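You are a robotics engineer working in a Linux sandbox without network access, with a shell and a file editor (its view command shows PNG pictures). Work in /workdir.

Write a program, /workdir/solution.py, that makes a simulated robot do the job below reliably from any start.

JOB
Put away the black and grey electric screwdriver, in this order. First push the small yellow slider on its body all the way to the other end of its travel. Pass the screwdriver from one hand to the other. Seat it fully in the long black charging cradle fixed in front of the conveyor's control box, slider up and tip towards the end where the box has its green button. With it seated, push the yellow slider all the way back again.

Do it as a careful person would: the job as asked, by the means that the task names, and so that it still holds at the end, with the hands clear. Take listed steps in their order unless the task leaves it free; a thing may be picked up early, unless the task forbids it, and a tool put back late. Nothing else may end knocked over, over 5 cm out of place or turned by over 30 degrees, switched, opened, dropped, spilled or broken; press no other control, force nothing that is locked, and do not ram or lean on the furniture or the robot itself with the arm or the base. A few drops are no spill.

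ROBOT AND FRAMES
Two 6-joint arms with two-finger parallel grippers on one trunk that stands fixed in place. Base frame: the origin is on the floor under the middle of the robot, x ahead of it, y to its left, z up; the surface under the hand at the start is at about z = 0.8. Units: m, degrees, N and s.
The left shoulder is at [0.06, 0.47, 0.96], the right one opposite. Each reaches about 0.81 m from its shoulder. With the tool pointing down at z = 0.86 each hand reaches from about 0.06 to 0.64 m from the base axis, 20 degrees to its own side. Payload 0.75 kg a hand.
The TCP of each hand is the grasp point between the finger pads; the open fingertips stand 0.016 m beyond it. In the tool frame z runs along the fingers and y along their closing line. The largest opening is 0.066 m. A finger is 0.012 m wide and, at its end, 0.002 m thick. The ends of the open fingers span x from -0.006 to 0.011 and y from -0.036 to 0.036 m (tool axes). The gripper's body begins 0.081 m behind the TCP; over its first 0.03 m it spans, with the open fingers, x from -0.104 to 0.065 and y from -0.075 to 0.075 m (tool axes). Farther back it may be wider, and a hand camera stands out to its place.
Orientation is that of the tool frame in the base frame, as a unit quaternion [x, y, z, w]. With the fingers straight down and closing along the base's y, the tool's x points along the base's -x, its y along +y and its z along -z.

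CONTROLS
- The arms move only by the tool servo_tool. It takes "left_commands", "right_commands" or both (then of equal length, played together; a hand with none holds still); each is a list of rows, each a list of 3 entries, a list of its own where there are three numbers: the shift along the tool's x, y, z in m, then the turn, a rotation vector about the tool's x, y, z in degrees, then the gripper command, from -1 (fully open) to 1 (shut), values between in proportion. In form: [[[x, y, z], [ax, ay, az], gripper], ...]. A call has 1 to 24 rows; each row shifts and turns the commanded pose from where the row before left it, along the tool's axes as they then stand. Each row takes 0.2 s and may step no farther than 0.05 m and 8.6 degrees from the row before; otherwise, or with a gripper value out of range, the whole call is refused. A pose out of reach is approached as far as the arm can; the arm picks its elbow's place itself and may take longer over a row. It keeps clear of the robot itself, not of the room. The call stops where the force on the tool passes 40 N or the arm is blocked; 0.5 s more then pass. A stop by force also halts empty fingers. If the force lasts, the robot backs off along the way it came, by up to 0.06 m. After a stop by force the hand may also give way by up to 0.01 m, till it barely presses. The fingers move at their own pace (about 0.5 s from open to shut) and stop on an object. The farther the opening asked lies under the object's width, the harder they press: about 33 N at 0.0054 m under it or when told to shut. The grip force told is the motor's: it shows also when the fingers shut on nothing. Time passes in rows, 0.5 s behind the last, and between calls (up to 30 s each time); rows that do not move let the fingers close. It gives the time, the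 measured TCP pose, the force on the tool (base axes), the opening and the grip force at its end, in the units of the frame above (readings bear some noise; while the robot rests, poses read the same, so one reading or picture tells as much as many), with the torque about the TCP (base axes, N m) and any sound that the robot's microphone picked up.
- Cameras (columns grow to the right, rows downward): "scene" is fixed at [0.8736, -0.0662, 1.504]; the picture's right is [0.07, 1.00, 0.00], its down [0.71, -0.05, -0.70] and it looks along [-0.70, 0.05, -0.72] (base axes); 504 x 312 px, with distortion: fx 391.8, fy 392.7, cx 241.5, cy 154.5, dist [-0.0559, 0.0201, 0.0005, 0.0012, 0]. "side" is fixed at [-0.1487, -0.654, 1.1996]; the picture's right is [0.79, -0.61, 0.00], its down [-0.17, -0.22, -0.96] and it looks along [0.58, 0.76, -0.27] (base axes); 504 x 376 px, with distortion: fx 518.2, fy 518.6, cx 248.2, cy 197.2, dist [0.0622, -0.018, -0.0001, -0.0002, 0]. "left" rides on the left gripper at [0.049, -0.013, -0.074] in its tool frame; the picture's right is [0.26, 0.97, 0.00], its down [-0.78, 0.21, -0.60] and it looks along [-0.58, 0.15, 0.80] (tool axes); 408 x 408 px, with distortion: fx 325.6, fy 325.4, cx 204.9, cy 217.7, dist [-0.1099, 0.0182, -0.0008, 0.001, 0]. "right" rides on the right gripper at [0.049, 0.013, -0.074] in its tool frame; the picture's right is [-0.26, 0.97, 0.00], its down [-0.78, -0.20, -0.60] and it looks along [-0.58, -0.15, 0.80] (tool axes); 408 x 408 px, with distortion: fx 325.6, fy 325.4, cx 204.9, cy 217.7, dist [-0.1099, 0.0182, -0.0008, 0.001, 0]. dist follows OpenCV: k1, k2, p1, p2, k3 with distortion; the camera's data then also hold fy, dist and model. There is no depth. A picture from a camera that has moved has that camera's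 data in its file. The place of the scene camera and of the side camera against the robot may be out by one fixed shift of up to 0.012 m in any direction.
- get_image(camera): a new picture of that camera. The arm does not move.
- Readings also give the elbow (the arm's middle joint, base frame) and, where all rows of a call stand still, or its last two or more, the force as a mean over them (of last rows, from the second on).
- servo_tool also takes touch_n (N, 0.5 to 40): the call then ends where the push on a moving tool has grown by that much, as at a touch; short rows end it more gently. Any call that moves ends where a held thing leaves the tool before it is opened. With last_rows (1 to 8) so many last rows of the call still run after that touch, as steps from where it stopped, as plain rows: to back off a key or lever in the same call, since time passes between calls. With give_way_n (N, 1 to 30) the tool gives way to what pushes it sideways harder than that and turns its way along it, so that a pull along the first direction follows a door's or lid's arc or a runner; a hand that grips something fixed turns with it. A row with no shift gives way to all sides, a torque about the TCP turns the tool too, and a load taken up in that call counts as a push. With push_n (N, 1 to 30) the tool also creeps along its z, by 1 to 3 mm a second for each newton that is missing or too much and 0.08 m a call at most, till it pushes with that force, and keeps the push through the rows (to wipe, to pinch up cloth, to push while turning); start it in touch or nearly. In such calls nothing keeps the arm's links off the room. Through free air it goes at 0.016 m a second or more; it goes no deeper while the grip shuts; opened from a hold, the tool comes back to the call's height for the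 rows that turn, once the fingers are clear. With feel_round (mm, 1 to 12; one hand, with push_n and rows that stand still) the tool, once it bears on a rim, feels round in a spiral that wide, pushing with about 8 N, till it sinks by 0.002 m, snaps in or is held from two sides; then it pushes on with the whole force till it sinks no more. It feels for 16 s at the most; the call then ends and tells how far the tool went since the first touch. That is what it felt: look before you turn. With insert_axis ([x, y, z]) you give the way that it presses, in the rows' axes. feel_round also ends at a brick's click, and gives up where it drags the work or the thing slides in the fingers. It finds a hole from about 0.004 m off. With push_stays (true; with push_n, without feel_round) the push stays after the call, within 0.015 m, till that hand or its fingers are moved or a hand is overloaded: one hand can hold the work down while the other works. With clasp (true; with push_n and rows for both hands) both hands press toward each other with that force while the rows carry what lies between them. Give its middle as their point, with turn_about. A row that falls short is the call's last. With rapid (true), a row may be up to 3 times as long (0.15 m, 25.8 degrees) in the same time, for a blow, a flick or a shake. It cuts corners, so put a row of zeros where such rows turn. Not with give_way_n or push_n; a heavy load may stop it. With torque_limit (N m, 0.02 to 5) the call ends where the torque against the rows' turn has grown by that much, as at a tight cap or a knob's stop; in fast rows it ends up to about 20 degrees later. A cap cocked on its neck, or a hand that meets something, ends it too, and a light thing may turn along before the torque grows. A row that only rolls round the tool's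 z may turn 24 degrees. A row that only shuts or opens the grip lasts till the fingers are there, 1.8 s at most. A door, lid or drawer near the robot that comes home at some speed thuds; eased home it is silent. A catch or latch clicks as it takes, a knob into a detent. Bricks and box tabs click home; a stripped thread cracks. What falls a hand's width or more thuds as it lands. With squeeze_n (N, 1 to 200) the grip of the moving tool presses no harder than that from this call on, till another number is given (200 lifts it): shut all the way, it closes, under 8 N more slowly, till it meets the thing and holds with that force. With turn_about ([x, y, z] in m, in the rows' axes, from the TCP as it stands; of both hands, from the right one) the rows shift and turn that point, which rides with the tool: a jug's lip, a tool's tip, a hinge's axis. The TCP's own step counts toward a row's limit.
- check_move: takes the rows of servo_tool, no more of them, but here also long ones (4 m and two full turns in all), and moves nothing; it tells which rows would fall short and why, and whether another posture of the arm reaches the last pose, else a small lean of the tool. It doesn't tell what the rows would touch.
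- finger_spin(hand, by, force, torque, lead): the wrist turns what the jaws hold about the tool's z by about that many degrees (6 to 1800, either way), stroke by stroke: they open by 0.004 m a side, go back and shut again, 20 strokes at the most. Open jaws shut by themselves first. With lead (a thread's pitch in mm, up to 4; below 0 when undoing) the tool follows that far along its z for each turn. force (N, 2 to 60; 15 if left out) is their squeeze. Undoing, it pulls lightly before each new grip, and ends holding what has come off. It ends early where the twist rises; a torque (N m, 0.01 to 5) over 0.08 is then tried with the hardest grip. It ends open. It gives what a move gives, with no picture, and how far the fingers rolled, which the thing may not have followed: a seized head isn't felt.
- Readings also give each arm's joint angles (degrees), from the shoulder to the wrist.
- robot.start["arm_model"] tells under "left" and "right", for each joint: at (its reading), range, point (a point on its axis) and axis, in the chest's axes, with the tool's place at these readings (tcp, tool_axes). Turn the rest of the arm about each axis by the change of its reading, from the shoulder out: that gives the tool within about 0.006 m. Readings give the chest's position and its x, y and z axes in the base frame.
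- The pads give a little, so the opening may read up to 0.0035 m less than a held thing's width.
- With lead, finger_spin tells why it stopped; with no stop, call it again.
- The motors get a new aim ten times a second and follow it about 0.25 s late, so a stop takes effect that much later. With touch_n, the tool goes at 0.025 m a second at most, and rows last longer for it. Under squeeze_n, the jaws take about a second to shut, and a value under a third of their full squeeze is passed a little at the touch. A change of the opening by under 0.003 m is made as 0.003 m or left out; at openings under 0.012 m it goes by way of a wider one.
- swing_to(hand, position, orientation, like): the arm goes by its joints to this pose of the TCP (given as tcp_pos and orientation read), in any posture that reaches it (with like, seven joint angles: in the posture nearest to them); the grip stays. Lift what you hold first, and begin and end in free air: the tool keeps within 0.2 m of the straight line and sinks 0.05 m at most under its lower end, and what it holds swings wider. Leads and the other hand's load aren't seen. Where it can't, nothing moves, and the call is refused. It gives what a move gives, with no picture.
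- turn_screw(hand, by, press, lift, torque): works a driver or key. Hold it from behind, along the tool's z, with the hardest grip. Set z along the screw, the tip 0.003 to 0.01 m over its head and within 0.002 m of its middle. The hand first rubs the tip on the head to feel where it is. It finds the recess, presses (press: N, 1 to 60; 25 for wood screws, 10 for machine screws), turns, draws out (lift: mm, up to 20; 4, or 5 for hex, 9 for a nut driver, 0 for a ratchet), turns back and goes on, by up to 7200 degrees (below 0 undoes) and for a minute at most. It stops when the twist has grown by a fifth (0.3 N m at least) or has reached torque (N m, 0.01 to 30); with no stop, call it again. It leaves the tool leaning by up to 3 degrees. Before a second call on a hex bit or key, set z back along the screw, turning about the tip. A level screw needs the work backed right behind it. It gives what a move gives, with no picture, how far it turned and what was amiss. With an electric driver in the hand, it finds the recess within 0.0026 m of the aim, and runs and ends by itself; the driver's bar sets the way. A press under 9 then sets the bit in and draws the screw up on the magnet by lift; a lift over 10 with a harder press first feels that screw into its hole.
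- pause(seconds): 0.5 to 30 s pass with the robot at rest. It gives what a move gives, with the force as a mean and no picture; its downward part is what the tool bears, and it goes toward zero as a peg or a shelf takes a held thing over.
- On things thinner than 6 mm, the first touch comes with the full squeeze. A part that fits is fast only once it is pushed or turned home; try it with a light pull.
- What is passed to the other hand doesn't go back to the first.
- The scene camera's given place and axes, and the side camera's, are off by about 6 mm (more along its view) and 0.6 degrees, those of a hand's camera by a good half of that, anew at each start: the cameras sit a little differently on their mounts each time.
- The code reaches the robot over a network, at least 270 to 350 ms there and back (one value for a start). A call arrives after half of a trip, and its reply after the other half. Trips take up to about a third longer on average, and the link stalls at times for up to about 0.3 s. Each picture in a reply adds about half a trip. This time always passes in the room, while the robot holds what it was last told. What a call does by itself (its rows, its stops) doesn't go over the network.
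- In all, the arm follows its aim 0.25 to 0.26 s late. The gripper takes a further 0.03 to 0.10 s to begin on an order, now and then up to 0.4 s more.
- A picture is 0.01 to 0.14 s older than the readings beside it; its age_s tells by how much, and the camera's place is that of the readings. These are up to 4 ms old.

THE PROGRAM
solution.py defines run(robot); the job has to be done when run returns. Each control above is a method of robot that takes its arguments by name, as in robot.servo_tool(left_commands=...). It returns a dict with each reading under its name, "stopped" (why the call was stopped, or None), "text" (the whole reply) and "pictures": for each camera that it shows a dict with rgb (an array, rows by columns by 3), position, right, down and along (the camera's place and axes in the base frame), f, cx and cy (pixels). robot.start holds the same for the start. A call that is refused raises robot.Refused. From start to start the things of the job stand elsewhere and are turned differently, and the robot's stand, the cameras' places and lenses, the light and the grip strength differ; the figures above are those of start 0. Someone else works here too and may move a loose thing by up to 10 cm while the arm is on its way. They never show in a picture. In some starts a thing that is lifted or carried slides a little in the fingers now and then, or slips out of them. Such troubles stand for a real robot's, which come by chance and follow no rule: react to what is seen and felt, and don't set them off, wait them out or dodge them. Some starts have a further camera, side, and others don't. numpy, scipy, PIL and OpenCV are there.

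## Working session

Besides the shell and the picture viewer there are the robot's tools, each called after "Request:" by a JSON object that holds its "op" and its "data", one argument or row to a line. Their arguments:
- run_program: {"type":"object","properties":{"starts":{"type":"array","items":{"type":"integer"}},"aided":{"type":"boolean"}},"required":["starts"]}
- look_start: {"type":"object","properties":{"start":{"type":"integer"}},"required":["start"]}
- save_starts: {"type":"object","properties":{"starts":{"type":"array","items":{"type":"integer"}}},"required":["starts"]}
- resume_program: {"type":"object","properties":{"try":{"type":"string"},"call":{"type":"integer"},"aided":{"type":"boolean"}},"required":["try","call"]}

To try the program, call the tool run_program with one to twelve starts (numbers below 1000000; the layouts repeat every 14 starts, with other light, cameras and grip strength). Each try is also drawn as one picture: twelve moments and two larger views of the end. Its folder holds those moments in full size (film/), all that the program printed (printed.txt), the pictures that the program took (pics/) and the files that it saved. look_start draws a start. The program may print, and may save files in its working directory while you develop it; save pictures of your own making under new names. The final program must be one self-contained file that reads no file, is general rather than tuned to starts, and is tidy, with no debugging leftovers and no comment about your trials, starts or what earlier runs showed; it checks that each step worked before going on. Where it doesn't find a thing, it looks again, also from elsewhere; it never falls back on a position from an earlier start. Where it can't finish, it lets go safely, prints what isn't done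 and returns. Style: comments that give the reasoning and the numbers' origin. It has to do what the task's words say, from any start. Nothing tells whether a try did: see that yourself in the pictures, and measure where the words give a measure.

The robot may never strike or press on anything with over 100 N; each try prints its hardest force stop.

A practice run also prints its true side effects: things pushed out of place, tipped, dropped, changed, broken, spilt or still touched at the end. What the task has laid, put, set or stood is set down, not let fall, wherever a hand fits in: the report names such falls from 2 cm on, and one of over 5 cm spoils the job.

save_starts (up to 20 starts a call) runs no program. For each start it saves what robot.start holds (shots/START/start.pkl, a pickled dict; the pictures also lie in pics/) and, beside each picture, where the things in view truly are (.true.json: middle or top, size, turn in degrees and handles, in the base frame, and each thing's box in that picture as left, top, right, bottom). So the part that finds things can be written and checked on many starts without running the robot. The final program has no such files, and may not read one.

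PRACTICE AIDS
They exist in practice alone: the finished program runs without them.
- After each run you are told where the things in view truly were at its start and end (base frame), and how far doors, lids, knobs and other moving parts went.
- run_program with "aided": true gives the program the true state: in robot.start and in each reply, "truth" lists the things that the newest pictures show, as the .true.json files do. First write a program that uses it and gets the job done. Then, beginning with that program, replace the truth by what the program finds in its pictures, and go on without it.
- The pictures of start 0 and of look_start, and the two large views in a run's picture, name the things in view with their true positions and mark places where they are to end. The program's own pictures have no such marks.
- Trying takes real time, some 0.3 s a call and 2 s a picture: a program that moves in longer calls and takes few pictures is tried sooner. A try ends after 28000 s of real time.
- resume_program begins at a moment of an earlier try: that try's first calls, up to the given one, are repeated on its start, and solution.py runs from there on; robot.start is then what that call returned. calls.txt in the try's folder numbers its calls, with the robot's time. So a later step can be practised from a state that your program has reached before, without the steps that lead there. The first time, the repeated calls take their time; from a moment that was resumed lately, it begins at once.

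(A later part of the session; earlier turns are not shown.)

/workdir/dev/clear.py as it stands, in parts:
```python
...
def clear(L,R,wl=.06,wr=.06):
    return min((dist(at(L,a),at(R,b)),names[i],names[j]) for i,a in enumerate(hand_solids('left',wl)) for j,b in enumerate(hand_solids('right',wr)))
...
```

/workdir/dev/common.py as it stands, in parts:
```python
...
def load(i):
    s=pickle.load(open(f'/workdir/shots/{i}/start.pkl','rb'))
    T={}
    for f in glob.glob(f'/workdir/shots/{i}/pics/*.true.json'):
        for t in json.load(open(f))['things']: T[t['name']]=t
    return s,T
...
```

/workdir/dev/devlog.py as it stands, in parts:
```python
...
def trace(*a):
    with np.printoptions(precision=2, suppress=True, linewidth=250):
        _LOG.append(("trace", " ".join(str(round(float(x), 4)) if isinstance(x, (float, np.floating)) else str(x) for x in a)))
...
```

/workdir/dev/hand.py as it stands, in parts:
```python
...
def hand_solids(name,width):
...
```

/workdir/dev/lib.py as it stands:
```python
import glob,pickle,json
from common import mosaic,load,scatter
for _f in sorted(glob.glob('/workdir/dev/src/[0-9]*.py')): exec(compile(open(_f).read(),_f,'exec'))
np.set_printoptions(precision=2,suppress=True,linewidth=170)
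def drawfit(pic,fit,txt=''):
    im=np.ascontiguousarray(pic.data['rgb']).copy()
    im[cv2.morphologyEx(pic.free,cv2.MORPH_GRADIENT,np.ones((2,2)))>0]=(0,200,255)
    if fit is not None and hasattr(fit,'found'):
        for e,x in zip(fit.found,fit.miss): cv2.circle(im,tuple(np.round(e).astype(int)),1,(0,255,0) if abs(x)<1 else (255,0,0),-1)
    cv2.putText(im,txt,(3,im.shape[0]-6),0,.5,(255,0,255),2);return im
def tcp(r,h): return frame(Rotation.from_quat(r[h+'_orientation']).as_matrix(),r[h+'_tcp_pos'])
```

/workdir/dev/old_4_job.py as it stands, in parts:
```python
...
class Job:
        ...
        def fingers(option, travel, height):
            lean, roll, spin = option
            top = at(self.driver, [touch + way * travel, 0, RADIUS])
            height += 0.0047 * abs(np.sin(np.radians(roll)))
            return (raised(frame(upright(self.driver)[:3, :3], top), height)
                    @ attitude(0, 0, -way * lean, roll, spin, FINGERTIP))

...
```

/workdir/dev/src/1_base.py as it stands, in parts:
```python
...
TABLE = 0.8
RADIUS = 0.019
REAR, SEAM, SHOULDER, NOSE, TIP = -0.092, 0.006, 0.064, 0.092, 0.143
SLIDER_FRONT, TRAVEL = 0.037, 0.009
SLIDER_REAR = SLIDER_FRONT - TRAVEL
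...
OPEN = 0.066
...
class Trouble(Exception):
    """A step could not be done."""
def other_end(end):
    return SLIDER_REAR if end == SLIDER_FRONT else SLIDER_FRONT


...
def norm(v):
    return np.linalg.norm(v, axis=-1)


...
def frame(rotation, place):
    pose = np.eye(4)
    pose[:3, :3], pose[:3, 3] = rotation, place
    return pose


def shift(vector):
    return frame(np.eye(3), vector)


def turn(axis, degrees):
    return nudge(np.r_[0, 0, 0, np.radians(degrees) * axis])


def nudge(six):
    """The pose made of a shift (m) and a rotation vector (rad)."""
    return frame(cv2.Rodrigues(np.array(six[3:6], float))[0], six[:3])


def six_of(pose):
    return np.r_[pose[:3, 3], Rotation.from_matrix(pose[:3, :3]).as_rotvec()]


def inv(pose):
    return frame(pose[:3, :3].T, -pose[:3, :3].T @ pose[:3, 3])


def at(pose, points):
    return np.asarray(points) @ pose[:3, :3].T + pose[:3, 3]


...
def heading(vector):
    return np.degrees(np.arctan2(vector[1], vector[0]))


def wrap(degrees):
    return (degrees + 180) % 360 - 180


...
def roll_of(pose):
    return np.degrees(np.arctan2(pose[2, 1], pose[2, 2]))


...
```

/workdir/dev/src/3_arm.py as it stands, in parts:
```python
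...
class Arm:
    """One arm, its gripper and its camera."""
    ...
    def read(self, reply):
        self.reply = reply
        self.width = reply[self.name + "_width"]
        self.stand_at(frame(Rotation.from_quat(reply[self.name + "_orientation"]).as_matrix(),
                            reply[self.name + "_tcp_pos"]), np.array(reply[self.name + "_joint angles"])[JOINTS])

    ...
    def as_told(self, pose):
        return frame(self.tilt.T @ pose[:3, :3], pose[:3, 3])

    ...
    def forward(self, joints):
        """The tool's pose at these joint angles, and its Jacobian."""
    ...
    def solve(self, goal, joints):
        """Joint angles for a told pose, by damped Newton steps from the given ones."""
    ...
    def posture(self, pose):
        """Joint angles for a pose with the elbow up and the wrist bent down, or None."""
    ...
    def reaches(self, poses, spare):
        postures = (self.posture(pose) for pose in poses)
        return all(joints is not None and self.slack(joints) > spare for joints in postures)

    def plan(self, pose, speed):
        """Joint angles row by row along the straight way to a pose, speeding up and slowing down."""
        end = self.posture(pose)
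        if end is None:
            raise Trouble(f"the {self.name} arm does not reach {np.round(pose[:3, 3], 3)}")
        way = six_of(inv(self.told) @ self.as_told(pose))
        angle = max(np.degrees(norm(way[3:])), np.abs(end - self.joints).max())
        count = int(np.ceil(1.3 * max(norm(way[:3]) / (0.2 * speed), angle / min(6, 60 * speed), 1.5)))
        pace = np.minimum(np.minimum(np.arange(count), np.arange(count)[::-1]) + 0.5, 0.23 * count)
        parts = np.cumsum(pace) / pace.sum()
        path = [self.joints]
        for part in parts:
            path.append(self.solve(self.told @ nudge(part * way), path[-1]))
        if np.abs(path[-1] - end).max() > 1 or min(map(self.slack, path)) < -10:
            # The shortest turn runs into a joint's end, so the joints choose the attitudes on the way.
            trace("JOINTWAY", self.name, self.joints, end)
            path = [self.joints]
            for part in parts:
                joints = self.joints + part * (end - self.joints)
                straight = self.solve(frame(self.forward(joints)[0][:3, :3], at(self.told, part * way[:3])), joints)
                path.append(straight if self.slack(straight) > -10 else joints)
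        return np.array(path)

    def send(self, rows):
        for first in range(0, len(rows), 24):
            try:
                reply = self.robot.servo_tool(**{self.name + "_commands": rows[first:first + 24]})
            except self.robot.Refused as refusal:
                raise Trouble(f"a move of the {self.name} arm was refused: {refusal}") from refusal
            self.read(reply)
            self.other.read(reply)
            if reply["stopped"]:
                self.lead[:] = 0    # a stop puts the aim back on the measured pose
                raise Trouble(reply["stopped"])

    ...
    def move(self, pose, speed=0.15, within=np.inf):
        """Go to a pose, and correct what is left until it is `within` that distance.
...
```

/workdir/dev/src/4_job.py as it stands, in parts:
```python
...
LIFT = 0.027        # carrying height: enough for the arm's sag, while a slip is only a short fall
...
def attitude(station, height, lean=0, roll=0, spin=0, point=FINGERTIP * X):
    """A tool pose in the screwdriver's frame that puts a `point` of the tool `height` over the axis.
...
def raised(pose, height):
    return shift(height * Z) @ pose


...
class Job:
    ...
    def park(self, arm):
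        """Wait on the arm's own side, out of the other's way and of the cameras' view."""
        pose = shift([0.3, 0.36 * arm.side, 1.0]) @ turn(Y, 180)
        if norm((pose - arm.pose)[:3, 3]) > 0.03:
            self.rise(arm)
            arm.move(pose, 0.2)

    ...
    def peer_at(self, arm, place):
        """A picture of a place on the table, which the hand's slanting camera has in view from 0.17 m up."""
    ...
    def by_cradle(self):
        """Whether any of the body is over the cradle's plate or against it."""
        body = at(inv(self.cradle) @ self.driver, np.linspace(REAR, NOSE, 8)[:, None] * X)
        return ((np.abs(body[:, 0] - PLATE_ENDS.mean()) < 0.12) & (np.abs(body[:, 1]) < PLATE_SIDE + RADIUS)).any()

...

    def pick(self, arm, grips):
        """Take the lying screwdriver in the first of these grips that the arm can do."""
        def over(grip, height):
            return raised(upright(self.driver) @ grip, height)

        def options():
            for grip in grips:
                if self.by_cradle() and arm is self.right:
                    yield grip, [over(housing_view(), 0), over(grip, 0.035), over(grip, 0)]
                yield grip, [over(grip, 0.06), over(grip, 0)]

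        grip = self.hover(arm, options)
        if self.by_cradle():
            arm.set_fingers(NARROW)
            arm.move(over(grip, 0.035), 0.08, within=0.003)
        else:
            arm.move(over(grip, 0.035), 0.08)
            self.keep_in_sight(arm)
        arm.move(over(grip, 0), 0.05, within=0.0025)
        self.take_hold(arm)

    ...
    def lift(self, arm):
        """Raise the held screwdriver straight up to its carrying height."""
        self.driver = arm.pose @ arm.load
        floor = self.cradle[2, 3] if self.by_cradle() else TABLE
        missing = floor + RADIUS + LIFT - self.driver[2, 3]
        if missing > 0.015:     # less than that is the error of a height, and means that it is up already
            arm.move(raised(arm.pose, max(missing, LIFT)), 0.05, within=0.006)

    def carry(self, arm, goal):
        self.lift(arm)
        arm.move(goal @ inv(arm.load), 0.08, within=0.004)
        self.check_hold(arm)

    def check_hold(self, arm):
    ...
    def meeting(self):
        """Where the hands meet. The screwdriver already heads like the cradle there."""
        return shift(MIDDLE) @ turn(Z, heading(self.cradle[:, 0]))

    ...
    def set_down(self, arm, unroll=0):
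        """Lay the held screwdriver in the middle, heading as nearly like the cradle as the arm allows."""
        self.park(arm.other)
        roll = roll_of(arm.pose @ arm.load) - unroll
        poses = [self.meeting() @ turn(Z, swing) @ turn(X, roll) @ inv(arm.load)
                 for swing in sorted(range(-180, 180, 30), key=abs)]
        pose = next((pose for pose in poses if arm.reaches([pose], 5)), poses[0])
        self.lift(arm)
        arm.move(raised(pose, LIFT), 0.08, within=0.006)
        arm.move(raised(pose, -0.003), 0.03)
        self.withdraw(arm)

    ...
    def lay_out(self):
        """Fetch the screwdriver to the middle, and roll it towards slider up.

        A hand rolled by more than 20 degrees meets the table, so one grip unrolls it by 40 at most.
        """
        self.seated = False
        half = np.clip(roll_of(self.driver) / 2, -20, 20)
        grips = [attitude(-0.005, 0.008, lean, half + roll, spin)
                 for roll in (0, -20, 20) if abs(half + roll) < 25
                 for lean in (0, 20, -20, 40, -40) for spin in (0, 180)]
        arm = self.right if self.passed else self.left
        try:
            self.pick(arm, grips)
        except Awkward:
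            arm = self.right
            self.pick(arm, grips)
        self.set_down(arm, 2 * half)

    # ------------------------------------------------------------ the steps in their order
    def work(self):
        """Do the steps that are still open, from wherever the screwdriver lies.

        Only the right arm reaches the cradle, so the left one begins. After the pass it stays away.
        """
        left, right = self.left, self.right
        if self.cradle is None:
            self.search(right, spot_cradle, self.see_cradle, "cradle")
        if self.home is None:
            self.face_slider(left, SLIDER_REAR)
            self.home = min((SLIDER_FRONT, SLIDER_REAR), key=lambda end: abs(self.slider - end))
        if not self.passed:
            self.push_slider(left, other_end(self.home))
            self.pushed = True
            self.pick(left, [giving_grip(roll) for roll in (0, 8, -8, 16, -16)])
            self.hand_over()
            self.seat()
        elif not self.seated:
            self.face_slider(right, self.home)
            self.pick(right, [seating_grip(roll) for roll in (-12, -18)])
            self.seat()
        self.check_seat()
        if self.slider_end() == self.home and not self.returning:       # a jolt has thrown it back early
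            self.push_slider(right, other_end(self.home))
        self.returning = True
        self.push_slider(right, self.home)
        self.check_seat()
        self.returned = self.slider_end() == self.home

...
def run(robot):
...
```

```bash
cd /workdir/dev; python - <<'E'
s=open('src/3_arm.py').read()
old=s[s.index("    def plan(self, pose, speed):"):s.index("    def send(")]
new='''    def straight_way(self, joints, pose, parts, load):
        """Joint angles at these parts of the straight way to a pose, and the least slack on it.

        The swing about the vertical is kept apart from the rest of the turn, so that a load stays level.
        """
        start, goal = self.forward(joints)[0], self.as_told(pose)
        axis = X if load is None else load[:3, 0]
        swing = wrap(heading(goal[:3, :3] @ axis) - heading(start[:3, :3] @ axis))
        rest = six_of(inv(turn(Z, swing) @ start) @ goal)
        path = [joints]
        for part in parts:
            turned = turn(Z, part * swing) @ start @ nudge(part * rest)
            path.append(self.solve(frame(turned[:3, :3], (start + part * (goal - start))[:3, 3]), path[-1]))
        return np.array(path), min(map(self.slack, path))

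    def carries(self, start, goal, load):
        """Whether the hand gets from one pose to the other on the straight way."""
        return (self.reaches([start, goal], 0)
                and self.straight_way(self.posture(start), goal, np.linspace(0.1, 1, 10), load)[1] > 0)

    def plan(self, pose, speed):
        """Joint angles row by row on the way to a pose, speeding up and slowing down.

        A row lasts 0.2 s and turns by 6 degrees at most, which leaves room for the aim's lead within the 8.6 allowed.
        """
        end = self.posture(pose)
        if end is None:
            raise Trouble(f"the {self.name} arm does not reach {np.round(pose[:3, 3], 3)}")
        way = six_of(inv(self.told) @ self.as_told(pose))
        angle = max(np.degrees(norm(way[3:])), np.abs(end - self.joints).max())
        count = int(np.ceil(1.3 * max(norm(way[:3]) / (0.2 * speed), angle / min(6, 60 * speed), 1.5)))
        pace = np.minimum(np.minimum(np.arange(count), np.arange(count)[::-1]) + 0.5, 0.23 * count)
        parts = np.cumsum(pace) / pace.sum()
        path, slack = self.straight_way(self.joints, pose, parts, self.load)
        if slack > -10 and np.abs(path[-1] - end).max() < 1:
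            return path
        if self.load is not None and self.holding:
            raise Trouble(f"the {self.name} hand cannot keep the screwdriver level on its way")
        # The shortest turn runs into a joint's end, so the joints choose the attitudes on the way.
        trace("JOINTWAY", self.name, self.joints, end)
        path = [self.joints]
        for part in parts:
            joints = self.joints + part * (end - self.joints)
            straight = self.solve(frame(self.forward(joints)[0][:3, :3], at(self.told, part * way[:3])), joints)
            path.append(straight if self.slack(straight) > -10 else joints)
        return np.array(path)

'''
s=s.replace(old,new)
open('src/3_arm.py','w').write(s)

s=open('src/4_job.py').read()
s=s.replace('''    def pick(self, arm, grips):
        """Take the lying screwdriver in the first of these grips that the arm can do."""
''','''    def pick(self, arm, grips, goal=None):
        """Take the lying screwdriver in the first of these grips that the arm can do, and carry to the `goal`."""
''')
s=s.replace('''            for grip in grips:
                if self.by_cradle() and arm is self.right:
''','''            for grip in grips:
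                if goal is not None and not arm.carries(over(grip, LIFT), raised(goal @ grip, LIFT), inv(grip)):
                    continue
                if self.by_cradle() and arm is self.right:
''')
s=s.replace('''        pose = next((pose for pose in poses if arm.reaches([pose], 5)), poses[0])
        self.lift(arm)
''','''        self.lift(arm)
        pose = next((pose for pose in poses
                     if arm.reaches([pose], 5) and arm.carries(arm.pose, raised(pose, LIFT), arm.load)), poses[0])
''')
s=s.replace('''        arm = self.right if self.passed else self.left
        try:
            self.pick(arm, grips)
        except Awkward:
            arm = self.right
            self.pick(arm, grips)
        self.set_down(arm, 2 * half)
''','''        goals = self.meeting() @ turn(X, -2 * half), None
        for arm, goal in product([self.right] if self.passed else [self.left, self.right], goals):
            try:
                self.pick(arm, grips, goal)
            except Awkward:
                continue
            self.set_down(arm, 2 * half)
            return
        raise Trouble("the screwdriver lies out of reach")
''')
s=s.replace("(0, 8, -8, 16, -16)])","(0, 8, -8, 16, -16)], self.meeting())")
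s=s.replace("for roll in (-12, -18)])","for roll in (-12, -18)], self.cradle @ shift(RADIUS * Z))")
open('src/4_job.py','w').write(s)
E
cat hand.py clear.py; cat common.py | head -30
```

```text
from lib import *
def hand_solids(name,width):
    s=-1 if name=='left' else 1
    d405=at(shift([-0.0825,0,-0.1])@turn(Y,25),box([-.021,.021],[-.021,.021],[-.023,0.0]))
    mount=np.vstack([box([-.03],[-.018,.018],[-.135,-.105]),box([-.07],[-.018,.018],[-.14,-.125])])
    rails=np.vstack([box([-.04,.028],[-.04,.04],[-.081,-.1]),box([-.03,.005],[-.075,.075],[-.081,-.1])])
    motor=box([-.035,.025],[-.03,.03],[-.1,-.2])
    C=frame(square([[.26*-s,.97,0],[-.78,-.21*s,-.6],[-.58,-.15*s,.8]]),[.049,.013*s,-.074])
    cam=at(C,box([-.008,.008],[-.008,.008],[-.016,0]))
    return finger_solids(width)+[d405,mount,rails,motor,cam]
def overlay(data,reply,scale=3):
    pic=Picture(data);im=cv2.resize(np.clip(255*(data['rgb']/255.)**0.55,0,255).astype(np.uint8),None,fx=scale,fy=scale,interpolation=cv2.INTER_CUBIC);out=[]
    raw=im.copy()
    for h in('left','right'):
        for k,s in enumerate(hand_solids(h,reply[h+'_width'])):
            uv=(pic.project(at(inv(pic.pose)@tcp(reply,h),s))+.5)*scale
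            cv2.polylines(im,[cv2.convexHull(uv.astype(np.int32))],True,[(0,255,0),(0,255,0),(255,0,0),(255,200,0),(0,255,255),(255,0,255),(255,255,0)][k],1)
    for h in('left','right'):
        p=at(inv(pic.pose)@tcp(reply,h),[-.02,0,-.08]);c=pic.project(p)*scale;r=int(.13*pic.focal[0]/p[2]*scale)
        if pic.shows(c/scale): out.append(cv2.resize(cv2.getRectSubPix(im,(2*r,2*r),tuple(map(float,c))),(400,400),interpolation=cv2.INTER_AREA))
    return out
if __name__=='__main__':
    ims=[]
    for i in range(8):
        s,T=load(i)
        if 'side' in s['pictures']: ims+=overlay(s['pictures']['side'],s)
    st,log=pickle.load(open('../runs/006_start0/log.pkl','rb'))
    rep=[e[2] for e in log if e[0]=='servo_tool'][-1]
    ims=ims[:8]
    for e in log:
        if e[0]=='get_image' and e[1]['camera']!='right': ims+=overlay(e[2]['pictures'][e[1]['camera']],rep)
    mosaic(ims,4,'a.png')
from hand import *
from scipy.optimize import nnls
def hold(u,facing,lean=0,roll=0,height=0,tip=False):
    R=turn(X,roll)@shift(height*Z)@turn(Z,0 if facing>0 else 180)@frame(np.diag([-1.,1,-1]),[0,0,0])@turn(Y,-lean)
    return shift([u,0,0])@R@shift(-FINGERTIP if tip else -FINGERTIP*X)
def dist(A,B):
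    M=np.vstack([np.hstack([A.T,-B.T]),np.r_[np.ones(len(A)),np.zeros(len(B))]*10,np.r_[np.zeros(len(A)),np.ones(len(B))]*10])
    return nnls(M,np.array([0,0,0,10,10.]))[1]
names='f f d405 mount rails motor cam'.split()
def clear(L,R,wl=.06,wr=.06):
    return min((dist(at(L,a),at(R,b)),names[i],names[j]) for i,a in enumerate(hand_solids('left',wl)) for j,b in enumerate(hand_solids('right',wr)))
if __name__=='__main__':
  for fl in(-1,1):
   for lr in (20,25,30):
    for ll in (15,20,25,30):
        s=f'fl {fl} leanR {lr} leanL {ll}: '
        for rr,rl in((0,0),(-10,0),(-20,0),(-15,15),(-20,20)):
            c=clear(hold(.02,fl,-fl*ll,rl,.005),hold(-.022,1,lr,rr,.005))
            s+=f'| {rl-rr}: {1000*c[0]:3.0f} {c[1][:3]}-{c[2][:3]} '
        print(s)
import pickle,json,glob,numpy as np,cv2
def load(i):
    s=pickle.load(open(f'/workdir/shots/{i}/start.pkl','rb'))
    T={}
    for f in glob.glob(f'/workdir/shots/{i}/pics/*.true.json'):
        for t in json.load(open(f))['things']: T[t['name']]=t
    return s,T
def mosaic(ims,cols,name,scale=1):
    h=max(i.shape[0] for i in ims);w=max(i.shape[1] for i in ims)
    rows=(len(ims)+cols-1)//cols
    M=np.zeros((rows*h,cols*w,3),np.uint8)
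    for k,i in enumerate(ims):
        if i.ndim==2: i=np.dstack([i]*3)
        M[k//cols*h:k//cols*h+i.shape[0],k%cols*w:k%cols*w+i.shape[1]]=i
    if scale!=1: M=cv2.resize(M,None,fx=scale,fy=scale,interpolation=cv2.INTER_CUBIC if scale>1 else cv2.INTER_AREA)
    cv2.imwrite('/workdir/view/'+name,M[...,::-1])
from scipy.spatial.transform import Rotation as Rot
from scipy.optimize import least_squares
np.set_printoptions(precision=4,suppress=True,linewidth=160)
def camR(p):
    R=np.column_stack([p['right'],p['down'],p['along']]);u,_,v=np.linalg.svd(R);return u@v
def projc(p,X):
    X=np.atleast_2d(X);x=X[:,0]/X[:,2];y=X[:,1]/X[:,2];k1,k2,p1,p2,k3=p['dist'];r2=x*x+y*y
    g=1+k1*r2+k2*r2**2+k3*r2**3
    return np.column_stack([p['f']*(x*g+2*p1*x*y+p2*(r2+2*x*x))+p['cx'],p['fy']*(y*g+p1*(r2+2*y*y)+2*p2*x*y)+p['cy']])
def proj(p,X,R=None,t=None):
    R=camR(p) if R is None else R;t=p['position'] if t is None else t
    return projc(p,(np.atleast_2d(X)-t)@R)
def rayc(p,uv):
    K=np.array([[p['f'],0,p['cx']],[0,p['fy'],p['cy']],[0,0,1]])
```

```bash
cd /workdir/dev; cat > mock.py <<'E'
from clear import *
import lib,sys,itertools,collections,io,contextlib
from multiprocessing import Pool
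EV=[]
lib.trace=lambda *a: EV.append(a) if a[0] in('JOINTWAY','AWKWARD','TROUBLE') else None
lib.truth=lambda *a:'';lib.show=lambda *a:'';lib.keep_picture=lambda *a:None
S0,_=load(0)
def dense(s): return np.vstack([a+(b-a)*t for a,b in itertools.combinations(s,2) for t in(0,.33,.67,1)])
PTS={(n,w):np.vstack([dense(s) for s in hand_solids(n,w)]) for n in('left','right') for w in(0,.037,.05,.066)}
AX=np.linspace(REAR,TIP,24);RAD=np.interp(AX,[.06,.092,.1],[.019,.012,.003])
class W: pass
class R:
    start=S0
    class Refused(Exception): pass
def note(k,v): W.min[k]=min(W.min.get(k,(9,0)),(round(float(v),4),where()))
def where():
    f=sys._getframe();o=[]
    while f:
        if '4_job' in f.f_code.co_filename: o.append(f.f_code.co_name)
        f=f.f_back
    return '<'.join(o[:3])
def boxd(p,lo,hi):
    d=np.maximum(lo-p,p-hi);return norm(np.maximum(d,0))+np.minimum(d.max(1),0)
_play=Arm.play
def send(self,rows):
    for r in rows:
        if norm(np.array(r[0]))>.05 or norm(np.array(r[1]))>8.6: EV.append(('REFUSED',where(),norm(np.array(r[0])),norm(np.array(r[1]))));raise Trouble('refused')
def play(self,path):
    _play(self,path);W.rows+=len(path)+3
    c=W.cradle[:3,3];B=(c+[.046,-.26,-.1],c+[.17,.04,.058]);C=(c+[-.03,-.125,-.1],c+[.03,.075,0]);C2=(c+[-.03,-.108,-.1],c+[.03,.043,.02])
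    for q in path[1:]:
        T=self.forward(q)[0];p=at(T,PTS[self.name,self.width])
        note('slack',self.slack(q)/1000)
        note('hand-table',p[:,2].min()-TABLE);note('hand-box',boxd(p,*B).min())
        if W.holder is self:
            W.driver=T@W.load;a=at(W.driver,AX[:,None]*X)
            note('load-table',(a[:,2]-RAD).min()-TABLE)
            note('load-box',(boxd(a,*B)-RAD).min())
            if norm((W.driver-W.cradle)[:2,3])>.01: note('load-cradle',(np.minimum(boxd(a,*C),boxd(a,*C2))-RAD).min())
        elif self.width>0:
            l=at(inv(W.driver),p);m=(l[:,0]>REAR)&(l[:,0]<NOSE)
            if m.any(): note('hand-driver',norm(l[m,1:]).min()-RADIUS)
    self.joints=path[-1];self.told=self.forward(path[-1])[0];return path[-1]
def set_fingers(self,width):
    self.grip,self.load=float(1-2*width/OPEN),None;self.width=width
    l=at(inv(W.driver),self.told[:3,3])
    if width==0 and norm(l[1:])<.014:
        self.width=.037
        if W.holder is None: W.holder,W.load=self,inv(self.told)@W.driver
    elif W.holder is self:
        if self.other.holding: W.holder,W.load=self.other,inv(self.other.told)@W.driver
        else:
            W.holder=None;r=roll_of(W.driver);r=0 if abs(r)<31 else np.sign(r)*max(63,abs(r))
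            on=norm((W.driver-W.cradle)[:2,3])<.01
            W.driver=shift([*W.driver[:2,3],TABLE+RADIUS+.012*on])@turn(Z,heading(W.driver[:,0]))@turn(X,r)
Arm.send,Arm.play,Arm.set_fingers=send,play,set_fingers
def see(self,arm,guess=None,lying=True): self.driver,self.slider=W.driver.copy(),W.slider;return True
Arm.look=lambda s:None
def search(self,arm,spot,confirm,what):
    self.park(arm.other)
    if what=='cradle':
        self.peer_at(arm,W.cradle[:3,3]);arm.move(W.cradle@attitude(-0.027,RADIUS+.06,-28,-12));self.cradle,self.cradle_tilt=W.cradle,np.eye(3)
    else: self.peer_at(arm,W.driver[:3,3]);see(self,arm)
def stroke(arm,fingers,limit,force):
    arm.move(fingers(.008,0),.02);arm.move(fingers(.008,.025),.05);W.slider=other_end(W.slider)
Job.see,Job.search,Job.stroke=see,search,staticmethod(stroke)
def sim(a):
    x,y,h,r,passed,cx,cy=a
    W.driver=shift([x,y,TABLE+RADIUS])@turn(Z,h)@turn(X,r);W.cradle=shift([cx,cy,.812])@turn(Z,90);W.slider=SLIDER_REAR if passed else SLIDER_FRONT;W.holder=None;W.min={};W.rows=0;EV.clear()
    init=Job.__init__
    def i2(s,rb):
        init(s,rb)
        if passed: s.passed=s.pushed=True;s.home=SLIDER_FRONT
    Job.__init__=i2;o=io.StringIO()
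    with contextlib.redirect_stdout(o): run(R)
    Job.__init__=init
    return a,o.getvalue().strip().split('\n'),W.min,[e for e in EV if e[0]=='REFUSED'],W.rows
def cases(n,passed,seed=0):
    rng=np.random.default_rng(seed);out=[]
    while len(out)<n:
        cx,cy=rng.choice([.517,.567]),rng.choice([-.15,-.1,-.05])
        x,y=(rng.uniform(.27,.5),rng.uniform(-.25,.1)) if passed else (rng.uniform(.24,.5),rng.uniform(-.22,.44))
        h=rng.uniform(-180,180);r=rng.choice([0,0,0,63,-63]) if passed else 0
        a=at(shift([x,y,0])@turn(Z,h),AX[:,None]*X)
        if (a[:,0]+RAD).max()<cx-.035: out.append((round(x,3),round(y,3),round(h),int(r),passed,float(cx),float(cy)))
    return out
if __name__=='__main__':
    with Pool(2) as p: Rs=p.map(sim,cases(int(sys.argv[1]),sys.argv[2]=='1'))
    print(collections.Counter((len(r[1]),r[1][-1][:8]) for r in Rs),'rows',np.percentile([r[4] for r in Rs],[50,90,100]))
    print(collections.Counter(l[-60:] for r in Rs for l in set(r[1])).most_common(8))
    for r in Rs:
        if r[1][-1]!='Done.' or r[3]: print(r[0],r[1][0][-60:],'|',r[1][-2][-70:],r[3][:1])
    for k in Rs[0][2].keys()|Rs[1][2].keys():
        v=sorted((r[2][k],r[0]) for r in Rs if k in r[2]);print(k,'p10 %.0f'%(1000*v[len(v)//10][0][0]))
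        for e in v[:3]: print('    %.0f'%(1000*e[0][0]),e[0][1],e[1])
E
time OMP_NUM_THREADS=1 python mock.py 200 0; time OMP_NUM_THREADS=1 python mock.py 150 1
```

```text
multiprocessing.pool.RemoteTraceback: 
"""
Traceback (most recent call last):
  File "/workdir/dev/mock.py", line 75, in sim
    with contextlib.redirect_stdout(o): run(R)
                                        ~~~^^^
  File "/workdir/dev/src/4_job.py", line 486, in run
    job.work()
    ~~~~~~~~^^
  File "/workdir/dev/src/4_job.py", line 451, in work
    self.search(right, spot_cradle, self.see_cradle, "cradle")
    ~~~~~~~~~~~^^^^^^^^^^^^^^^^^^^^^^^^^^^^^^^^^^^^^^^^^^^^^^^
  File "/workdir/dev/mock.py", line 60, in search
    self.park(arm.other)
    ~~~~~~~~~^^^^^^^^^^^
  File "/workdir/dev/src/4_job.py", line 92, in park
    arm.move(pose, 0.2)
    ~~~~~~~~^^^^^^^^^^^
  File "/workdir/dev/src/3_arm.py", line 212, in move
    self.play(self.plan(pose, speed))
    ~~~~~~~~~^^^^^^^^^^^^^^^^^^^^^^^^
  File "/workdir/dev/mock.py", line 32, in play
    T=self.forward(q)[0];p=at(T,PTS[self.name,self.width])
                                ~~~^^^^^^^^^^^^^^^^^^^^^^
KeyError: ('left', 0.0659)
"""

The above exception was the direct cause of the following exception:

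Traceback (most recent call last):
  File "/workdir/dev/mock.py", line 88, in <module>
    with Pool(2) as p: Rs=p.map(sim,cases(int(sys.argv[1]),sys.argv[2]=='1'))
                          ~~~~~^^^^^^^^^^^^^^^^^^^^^^^^^^^^^^^^^^^^^^^^^^^^^^
KeyError: ('left', 0.0659)

real	0m0.570s
user	0m0.574s
sys	0m0.127s
multiprocessing.pool.RemoteTraceback: 
"""
Traceback (most recent call last):
  File "/workdir/dev/mock.py", line 75, in sim
    with contextlib.redirect_stdout(o): run(R)
                                        ~~~^^^
  File "/workdir/dev/src/4_job.py", line 486, in run
    job.work()
    ~~~~~~~~^^
  File "/workdir/dev/src/4_job.py", line 451, in work
    self.search(right, spot_cradle, self.see_cradle, "cradle")
    ~~~~~~~~~~~^^^^^^^^^^^^^^^^^^^^^^^^^^^^^^^^^^^^^^^^^^^^^^^
  File "/workdir/dev/mock.py", line 60, in search
    self.park(arm.other)
    ~~~~~~~~~^^^^^^^^^^^
  File "/workdir/dev/src/4_job.py", line 92, in park
    arm.move(pose, 0.2)
    ~~~~~~~~^^^^^^^^^^^
  File "/workdir/dev/src/3_arm.py", line 212, in move
    self.play(self.plan(pose, speed))
    ~~~~~~~~~^^^^^^^^^^^^^^^^^^^^^^^^
  File "/workdir/dev/mock.py", line 32, in play
    T=self.forward(q)[0];p=at(T,PTS[self.name,self.width])
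                                ~~~^^^^^^^^^^^^^^^^^^^^^^
KeyError: ('left', 0.0659)
"""

The above exception was the direct cause of the following exception:

Traceback (most recent call last):
  File "/workdir/dev/mock.py", line 88, in <module>
    with Pool(2) as p: Rs=p.map(sim,cases(int(sys.argv[1]),sys.argv[2]=='1'))
                          ~~~~~^^^^^^^^^^^^^^^^^^^^^^^^^^^^^^^^^^^^^^^^^^^^^^
KeyError: ('left', 0.0659)

real	0m0.550s
user	0m0.493s
sys	0m0.193s
```

```bash
cd /workdir/dev; sed -i 's/PTS\[self.name,self.width\]/PTS[self.name,round(self.width,3)]/' mock.py; time OMP_NUM_THREADS=1 python mock.py 200 0 2>&1 | tail -50; time OMP_NUM_THREADS=1 python mock.py 150 1 2>&1 | tail -50
```

```text
Counter({(1, 'Done.'): 148, (2, 'Done.'): 52}) rows [534. 674. 706.]
[('Done.', 200), ('driver out anew: the left hand cannot get at the screwdriver', 51), (': the left hand cannot keep the screwdriver level on its way', 1)]
hand-driver p10 3
    2 rise<withdraw<set_down (0.331, -0.107, -39, 0, False, 0.567, -0.05)
    2 rise<withdraw<set_down (0.333, -0.073, -79, 0, False, 0.517, -0.15)
    2 rise<withdraw<set_down (0.34, -0.111, -43, 0, False, 0.567, -0.15)
hand-table p10 0
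    -1 pick<lay_out<run (0.331, -0.107, -39, 0, False, 0.567, -0.05)
    -1 pick<lay_out<run (0.333, -0.073, -79, 0, False, 0.517, -0.15)
    -1 pick<lay_out<run (0.34, -0.111, -43, 0, False, 0.567, -0.15)
load-table p10 -3
    -3 set_down<lay_out<run (0.242, -0.027, -36, 0, False, 0.567, -0.15)
    -3 set_down<lay_out<run (0.244, -0.146, -122, 0, False, 0.567, -0.1)
    -3 set_down<lay_out<run (0.244, 0.025, -60, 0, False, 0.567, -0.05)
load-cradle p10 16
    3 carry<hand_over<work (0.405, 0.108, -121, 0, False, 0.517, -0.05)
    7 lift<set_down<lay_out (0.46, -0.13, 89, 0, False, 0.517, -0.05)
    11 set_down<lay_out<run (0.394, 0.005, -71, 0, False, 0.517, -0.1)
load-box p10 27
    27 seat<work<run (0.24, 0.098, 39, 0, False, 0.517, -0.1)
    27 seat<work<run (0.24, 0.271, 127, 0, False, 0.567, -0.1)
    27 seat<work<run (0.242, -0.027, -36, 0, False, 0.567, -0.15)
hand-box p10 4
    4 seat<work<run (0.24, 0.098, 39, 0, False, 0.517, -0.1)
    4 seat<work<run (0.24, 0.271, 127, 0, False, 0.567, -0.1)
    4 seat<work<run (0.242, -0.027, -36, 0, False, 0.567, -0.15)
slack p10 -10
    -10 work<run (0.24, 0.271, 127, 0, False, 0.567, -0.1)
    -10 work<run (0.244, -0.146, -122, 0, False, 0.567, -0.1)
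    -10 work<run (0.252, 0.416, 8, 0, False, 0.567, -0.1)
Counter({(2, 'Done.'): 99, (1, 'Done.'): 39, (3, 'Done.'): 9, (41, 'Not done'): 3}) rows [481.  528.1 652. ]
[('Done.', 147), ('river out anew: the right hand cannot get at the screwdriver', 60), ('Laying the screwdriver out anew: the slider does not face up', 57), ('ver from where things are: the screwdriver lies out of reach', 3), ('Not done: seat it in the cradle; push the slider back', 3)]
(0.49, 0.074, 89, 63, True, 0.567, -0.15) river out anew: the right hand cannot get at the screwdriver | Starting over from where things are: the screwdriver lies out of reach []
(0.4, 0.095, -26, 0, True, 0.567, -0.1) river out anew: the right hand cannot get at the screwdriver | Starting over from where things are: the screwdriver lies out of reach []
(0.367, 0.096, -30, -63, True, 0.567, -0.15) river out anew: the right hand cannot get at the screwdriver | Starting over from where things are: the screwdriver lies out of reach []
load-box p10 27
    27 seat<work<run (0.271, 0.002, 64, 0, True, 0.567, -0.1)
    27 seat<work<run (0.272, -0.122, -152, -63, True, 0.517, -0.05)
    27 seat<work<run (0.273, -0.098, 94, 0, True, 0.517, -0.15)
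hand-box p10 4
    4 seat<work<run (0.271, 0.002, 64, 0, True, 0.567, -0.1)
    4 seat<work<run (0.272, -0.122, -152, -63, True, 0.517, -0.05)
    4 seat<work<run (0.273, -0.098, 94, 0, True, 0.517, -0.15)
slack p10 -10
    -10 work<run (0.271, 0.002, 64, 0, True, 0.567, -0.1)
    -10 work<run (0.277, -0.131, -180, 0, True, 0.567, -0.1)
    -10 work<run (0.278, 0.095, 114, 0, True, 0.567, -0.1)
hand-driver p10 2
    -6 rise<withdraw<set_down (0.354, 0.045, 2, -63, True, 0.567, -0.05)
    -6 rise<withdraw<set_down (0.368, -0.032, -44, -63, True, 0.567, -0.15)
    -6 rise<withdraw<set_down (0.325, 0.057, -159, 63, True, 0.567, -0.1)
load-cradle p10 11
    1 set_down<lay_out<run (0.397, 0.073, -59, 0, True, 0.517, -0.05)
    2 set_down<lay_out<run (0.414, -0.076, -113, 0, True, 0.517, -0.1)
    2 set_down<lay_out<run (0.476, -0.233, -109, 0, True, 0.567, -0.05)
load-table p10 -3
    -3 set_down<lay_out<run (0.271, 0.002, 64, 0, True, 0.567, -0.1)
    -3 set_down<lay_out<run (0.272, -0.122, -152, -63, True, 0.517, -0.05)
    -3 set_down<lay_out<run (0.284, -0.117, -25, -63, True, 0.517, -0.15)
hand-table p10 -1
    -4 set_down<lay_out<run (0.354, 0.045, 2, -63, True, 0.567, -0.05)
    -4 set_down<lay_out<run (0.368, -0.032, -44, -63, True, 0.567, -0.15)
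    -3 set_down<lay_out<run (0.333, -0.004, 160, 63, True, 0.517, -0.1)
real	1m25.964s
user	2m34.279s
sys	0m1.544s

real	1m15.752s
user	2m20.227s
sys	0m1.212s
```

```bash
cd /workdir/dev; cat > m2.py <<'E'
from mock import *
import mock
L=[(.353,.069,10,.517,-.15),(.423,.151,-65,.517,-.1),(.362,.305,-73,.517,-.1),(.354,.117,-39,.517,-.1),(.356,-.068,0,.517,-.15),(.317,-.114,-72,.567,-.15),(.359,-.042,-106,.567,-.05),(.289,-.063,-97,.517,-.15),(.352,-.055,-69,.517,-.15),(.324,-.05,-55,.517,-.15),(.339,-.053,-82,.517,-.1),(.376,.331,0,.567,-.1),(.368,.028,-102,.517,-.05),(.43,-.021,-68,.567,-.15)]
p0=Arm.play
def pl(self,path):
    s=[self.slack(q) for q in path];k=int(np.argmin(s))
    if s[k]<3: print('   ',self.name,where(),len(path),path[0],path[k],path[-1])
    return p0(self,path)
Arm.play=pl
for k,(x,y,h,cx,cy) in enumerate(L):
    r=sim((x,y,h+180,0,False,cx,cy));print(k,r[1],r[4],{a:round(1000*b[0]) for a,b in r[2].items()},[e[0] for e in EV])
E
python m2.py
```

```text
0 ['Done.'] 532 {'slack': 13, 'hand-table': 6, 'hand-box': 4, 'hand-driver': 3, 'load-table': 5, 'load-box': 27, 'load-cradle': 16} []
1 ['Done.'] 506 {'slack': 9, 'hand-table': 6, 'hand-box': 4, 'hand-driver': 3, 'load-table': 5, 'load-box': 27, 'load-cradle': 16} []
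2 ['Done.'] 513 {'slack': 9, 'hand-table': 6, 'hand-box': 4, 'hand-driver': 3, 'load-table': 5, 'load-box': 27, 'load-cradle': 16} []
3 ['Done.'] 528 {'slack': 9, 'hand-table': 3, 'hand-box': 4, 'hand-driver': 3, 'load-table': 5, 'load-box': 27, 'load-cradle': 16} []
4 ['left go_over<hover<pick 22 [ 73.63  49.    46.53 -29.49  77.12 -11.56] [ 70.37  54.23  35.21 -19.95  85.     7.21] [ 70.07  44.77  58.8  -26.91  61.78  81.86]', 'Done.'] 531 {'slack': 1, 'hand-table': 3, 'hand-box': 4, 'hand-driver': 3, 'load-table': 5, 'load-box': 27, 'load-cradle': 16} []
5 ['right work<run 28 [32.27 41.55 43.73  0.   94.77 -0.04] [ 29.19  50.28  32.39   7.32 102.07  31.92] [23.4  34.12 78.34 28.45 48.86 94.91]', 'Done.'] 520 {'slack': -2, 'hand-table': 6, 'hand-box': 4, 'hand-driver': 3, 'load-table': 5, 'load-box': 27, 'load-cradle': 16} []
6 ['right go_over<hover<face_slider 22 [ 34.12  46.8   52.44  25.65  54.84 110.4 ] [37.   58.62 24.63 11.22 76.84 84.87] [36.98 42.96 57.57 15.64 44.24 22.62]', '    right go_over<check_seat<work 22 [38.63 47.73 54.51 14.78 42.17 24.24] [38.17 60.74 25.14  9.54 73.65 79.92] [ 34.12  47.95  54.53  26.71  51.93 108.62]', 'Done.'] 505 {'slack': -9, 'hand-table': 6, 'hand-box': 4, 'hand-driver': 3, 'load-table': 5, 'load-box': 27, 'load-cradle': 16} ['JOINTWAY']
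7 ['Done.'] 507 {'slack': 13, 'hand-table': 6, 'hand-box': 4, 'hand-driver': 3, 'load-table': 5, 'load-box': 27, 'load-cradle': 16} []
8 ['Done.'] 517 {'slack': 9, 'hand-table': 6, 'hand-box': 4, 'hand-driver': 3, 'load-table': 5, 'load-box': 27, 'load-cradle': 16} []
9 ['Done.'] 524 {'slack': 13, 'hand-table': 6, 'hand-box': 4, 'hand-driver': 3, 'load-table': 5, 'load-box': 27, 'load-cradle': 16} []
10 ['Done.'] 506 {'slack': 9, 'hand-table': 6, 'hand-box': 4, 'hand-driver': 3, 'load-table': 5, 'load-box': 27, 'load-cradle': 16} []
11 ['right work<run 29 [36.13 40.9  44.9   0.   94.25 -0.04] [ 32.06  55.29  24.22  10.34 104.82  42.58] [ 28.49  38.42  70.59  25.26  49.79 102.57]', 'Done.'] 539 {'slack': -10, 'hand-table': 6, 'hand-box': 4, 'hand-driver': 3, 'load-table': 2, 'load-box': 27, 'load-cradle': 16} []
12 ['right work<run 30 [42.59 38.66 48.91  0.   92.47 -0.04] [38.78 49.85 34.34  9.68 99.95 41.94] [ 36.26  35.34  76.17  22.7   44.54 110.28]', 'Done.'] 497 {'slack': 0, 'hand-table': 6, 'hand-box': 4, 'hand-driver': 3, 'load-table': 5, 'load-box': 27, 'load-cradle': 16} []
13 ['right work<run 28 [32.27 41.55 43.73  0.   94.77 -0.04] [ 29.19  50.28  32.39   7.32 102.07  31.92] [23.4  34.12 78.34 28.45 48.86 94.91]', 'Done.'] 514 {'slack': -2, 'hand-table': 6, 'hand-box': 4, 'hand-driver': 3, 'load-table': 5, 'load-box': 27, 'load-cradle': 16} []
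```

```bash
cd /workdir/dev; python - <<'E'
s=open('src/3_arm.py').read()
s=s.replace('''        axis = X if load is None else load[:3, 0]
        swing = wrap(heading(goal[:3, :3] @ axis) - heading(start[:3, :3] @ axis))
''','''        swing = 0 if load is None else wrap(heading(goal @ load[:, 0]) - heading(start @ load[:, 0]))
''').replace("The swing about the vertical is kept apart from the rest of the turn, so that a load stays level.","A load's swing about the vertical is kept apart from the rest of the turn, so that it stays level.")
open('src/3_arm.py','w').write(s)
E
python m2.py | cut -c1-250;  OMP_NUM_THREADS=1 python mock.py 200 0 2>&1 | grep -A3 -E '^Counter|^slack|^load-cr'
```

```text
0 ['Done.'] 532 {'slack': 16, 'hand-table': 6, 'hand-box': 4, 'hand-driver': 3, 'load-table': 5, 'load-box': 27, 'load-cradle': 16} []
1 ['Done.'] 506 {'slack': 11, 'hand-table': 6, 'hand-box': 4, 'hand-driver': 3, 'load-table': 5, 'load-box': 27, 'load-cradle': 16} []
2 ['Done.'] 513 {'slack': 11, 'hand-table': 6, 'hand-box': 4, 'hand-driver': 3, 'load-table': 5, 'load-box': 27, 'load-cradle': 16} []
3 ['Done.'] 528 {'slack': 11, 'hand-table': 3, 'hand-box': 4, 'hand-driver': 3, 'load-table': 5, 'load-box': 27, 'load-cradle': 16} []
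4 ['Done.'] 531 {'slack': 12, 'hand-table': 3, 'hand-box': 4, 'hand-driver': 3, 'load-table': 5, 'load-box': 27, 'load-cradle': 16} []
5 ['Done.'] 520 {'slack': 10, 'hand-table': 6, 'hand-box': 4, 'hand-driver': 3, 'load-table': 5, 'load-box': 27, 'load-cradle': 16} []
6 ['Done.'] 505 {'slack': 6, 'hand-table': 6, 'hand-box': 4, 'hand-driver': 3, 'load-table': 5, 'load-box': 27, 'load-cradle': 16} []
7 ['Done.'] 507 {'slack': 16, 'hand-table': 6, 'hand-box': 4, 'hand-driver': 3, 'load-table': 5, 'load-box': 27, 'load-cradle': 16} []
8 ['Done.'] 517 {'slack': 9, 'hand-table': 6, 'hand-box': 4, 'hand-driver': 3, 'load-table': 5, 'load-box': 27, 'load-cradle': 16} []
9 ['Done.'] 524 {'slack': 16, 'hand-table': 6, 'hand-box': 4, 'hand-driver': 3, 'load-table': 5, 'load-box': 27, 'load-cradle': 16} []
10 ['Done.'] 506 {'slack': 11, 'hand-table': 6, 'hand-box': 4, 'hand-driver': 3, 'load-table': 5, 'load-box': 27, 'load-cradle': 16} []
11 ['Done.'] 539 {'slack': 9, 'hand-table': 6, 'hand-box': 4, 'hand-driver': 3, 'load-table': 2, 'load-box': 27, 'load-cradle': 16} []
12 ['Done.'] 497 {'slack': 14, 'hand-table': 6, 'hand-box': 4, 'hand-driver': 3, 'load-table': 5, 'load-box': 27, 'load-cradle': 16} []
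13 ['Done.'] 514 {'slack': 10, 'hand-table': 6, 'hand-box': 4, 'hand-driver': 3, 'load-table': 5, 'load-box': 27, 'load-cradle': 16} []
Counter({(1, 'Done.'): 148, (2, 'Done.'): 52}) rows [534. 674. 706.]
[('Done.', 200), ('driver out anew: the left hand cannot get at the screwdriver', 51), (': the left hand cannot keep the screwdriver level on its way', 1)]
slack p10 6
    -5 peer_at<find_driver<hover (0.289, -0.16, -60, 0, False, 0.567, -0.15)
    -4 go_over<hover<pick (0.342, -0.131, -139, 0, False, 0.567, -0.1)
    1 peer_at<find_driver<hover (0.307, -0.119, -108, 0, False, 0.517, -0.05)
--
load-cradle p10 16
    3 carry<hand_over<work (0.405, 0.108, -121, 0, False, 0.517, -0.05)
    7 lift<set_down<lay_out (0.46, -0.13, 89, 0, False, 0.517, -0.05)
    11 set_down<lay_out<run (0.394, 0.005, -71, 0, False, 0.517, -0.1)
```

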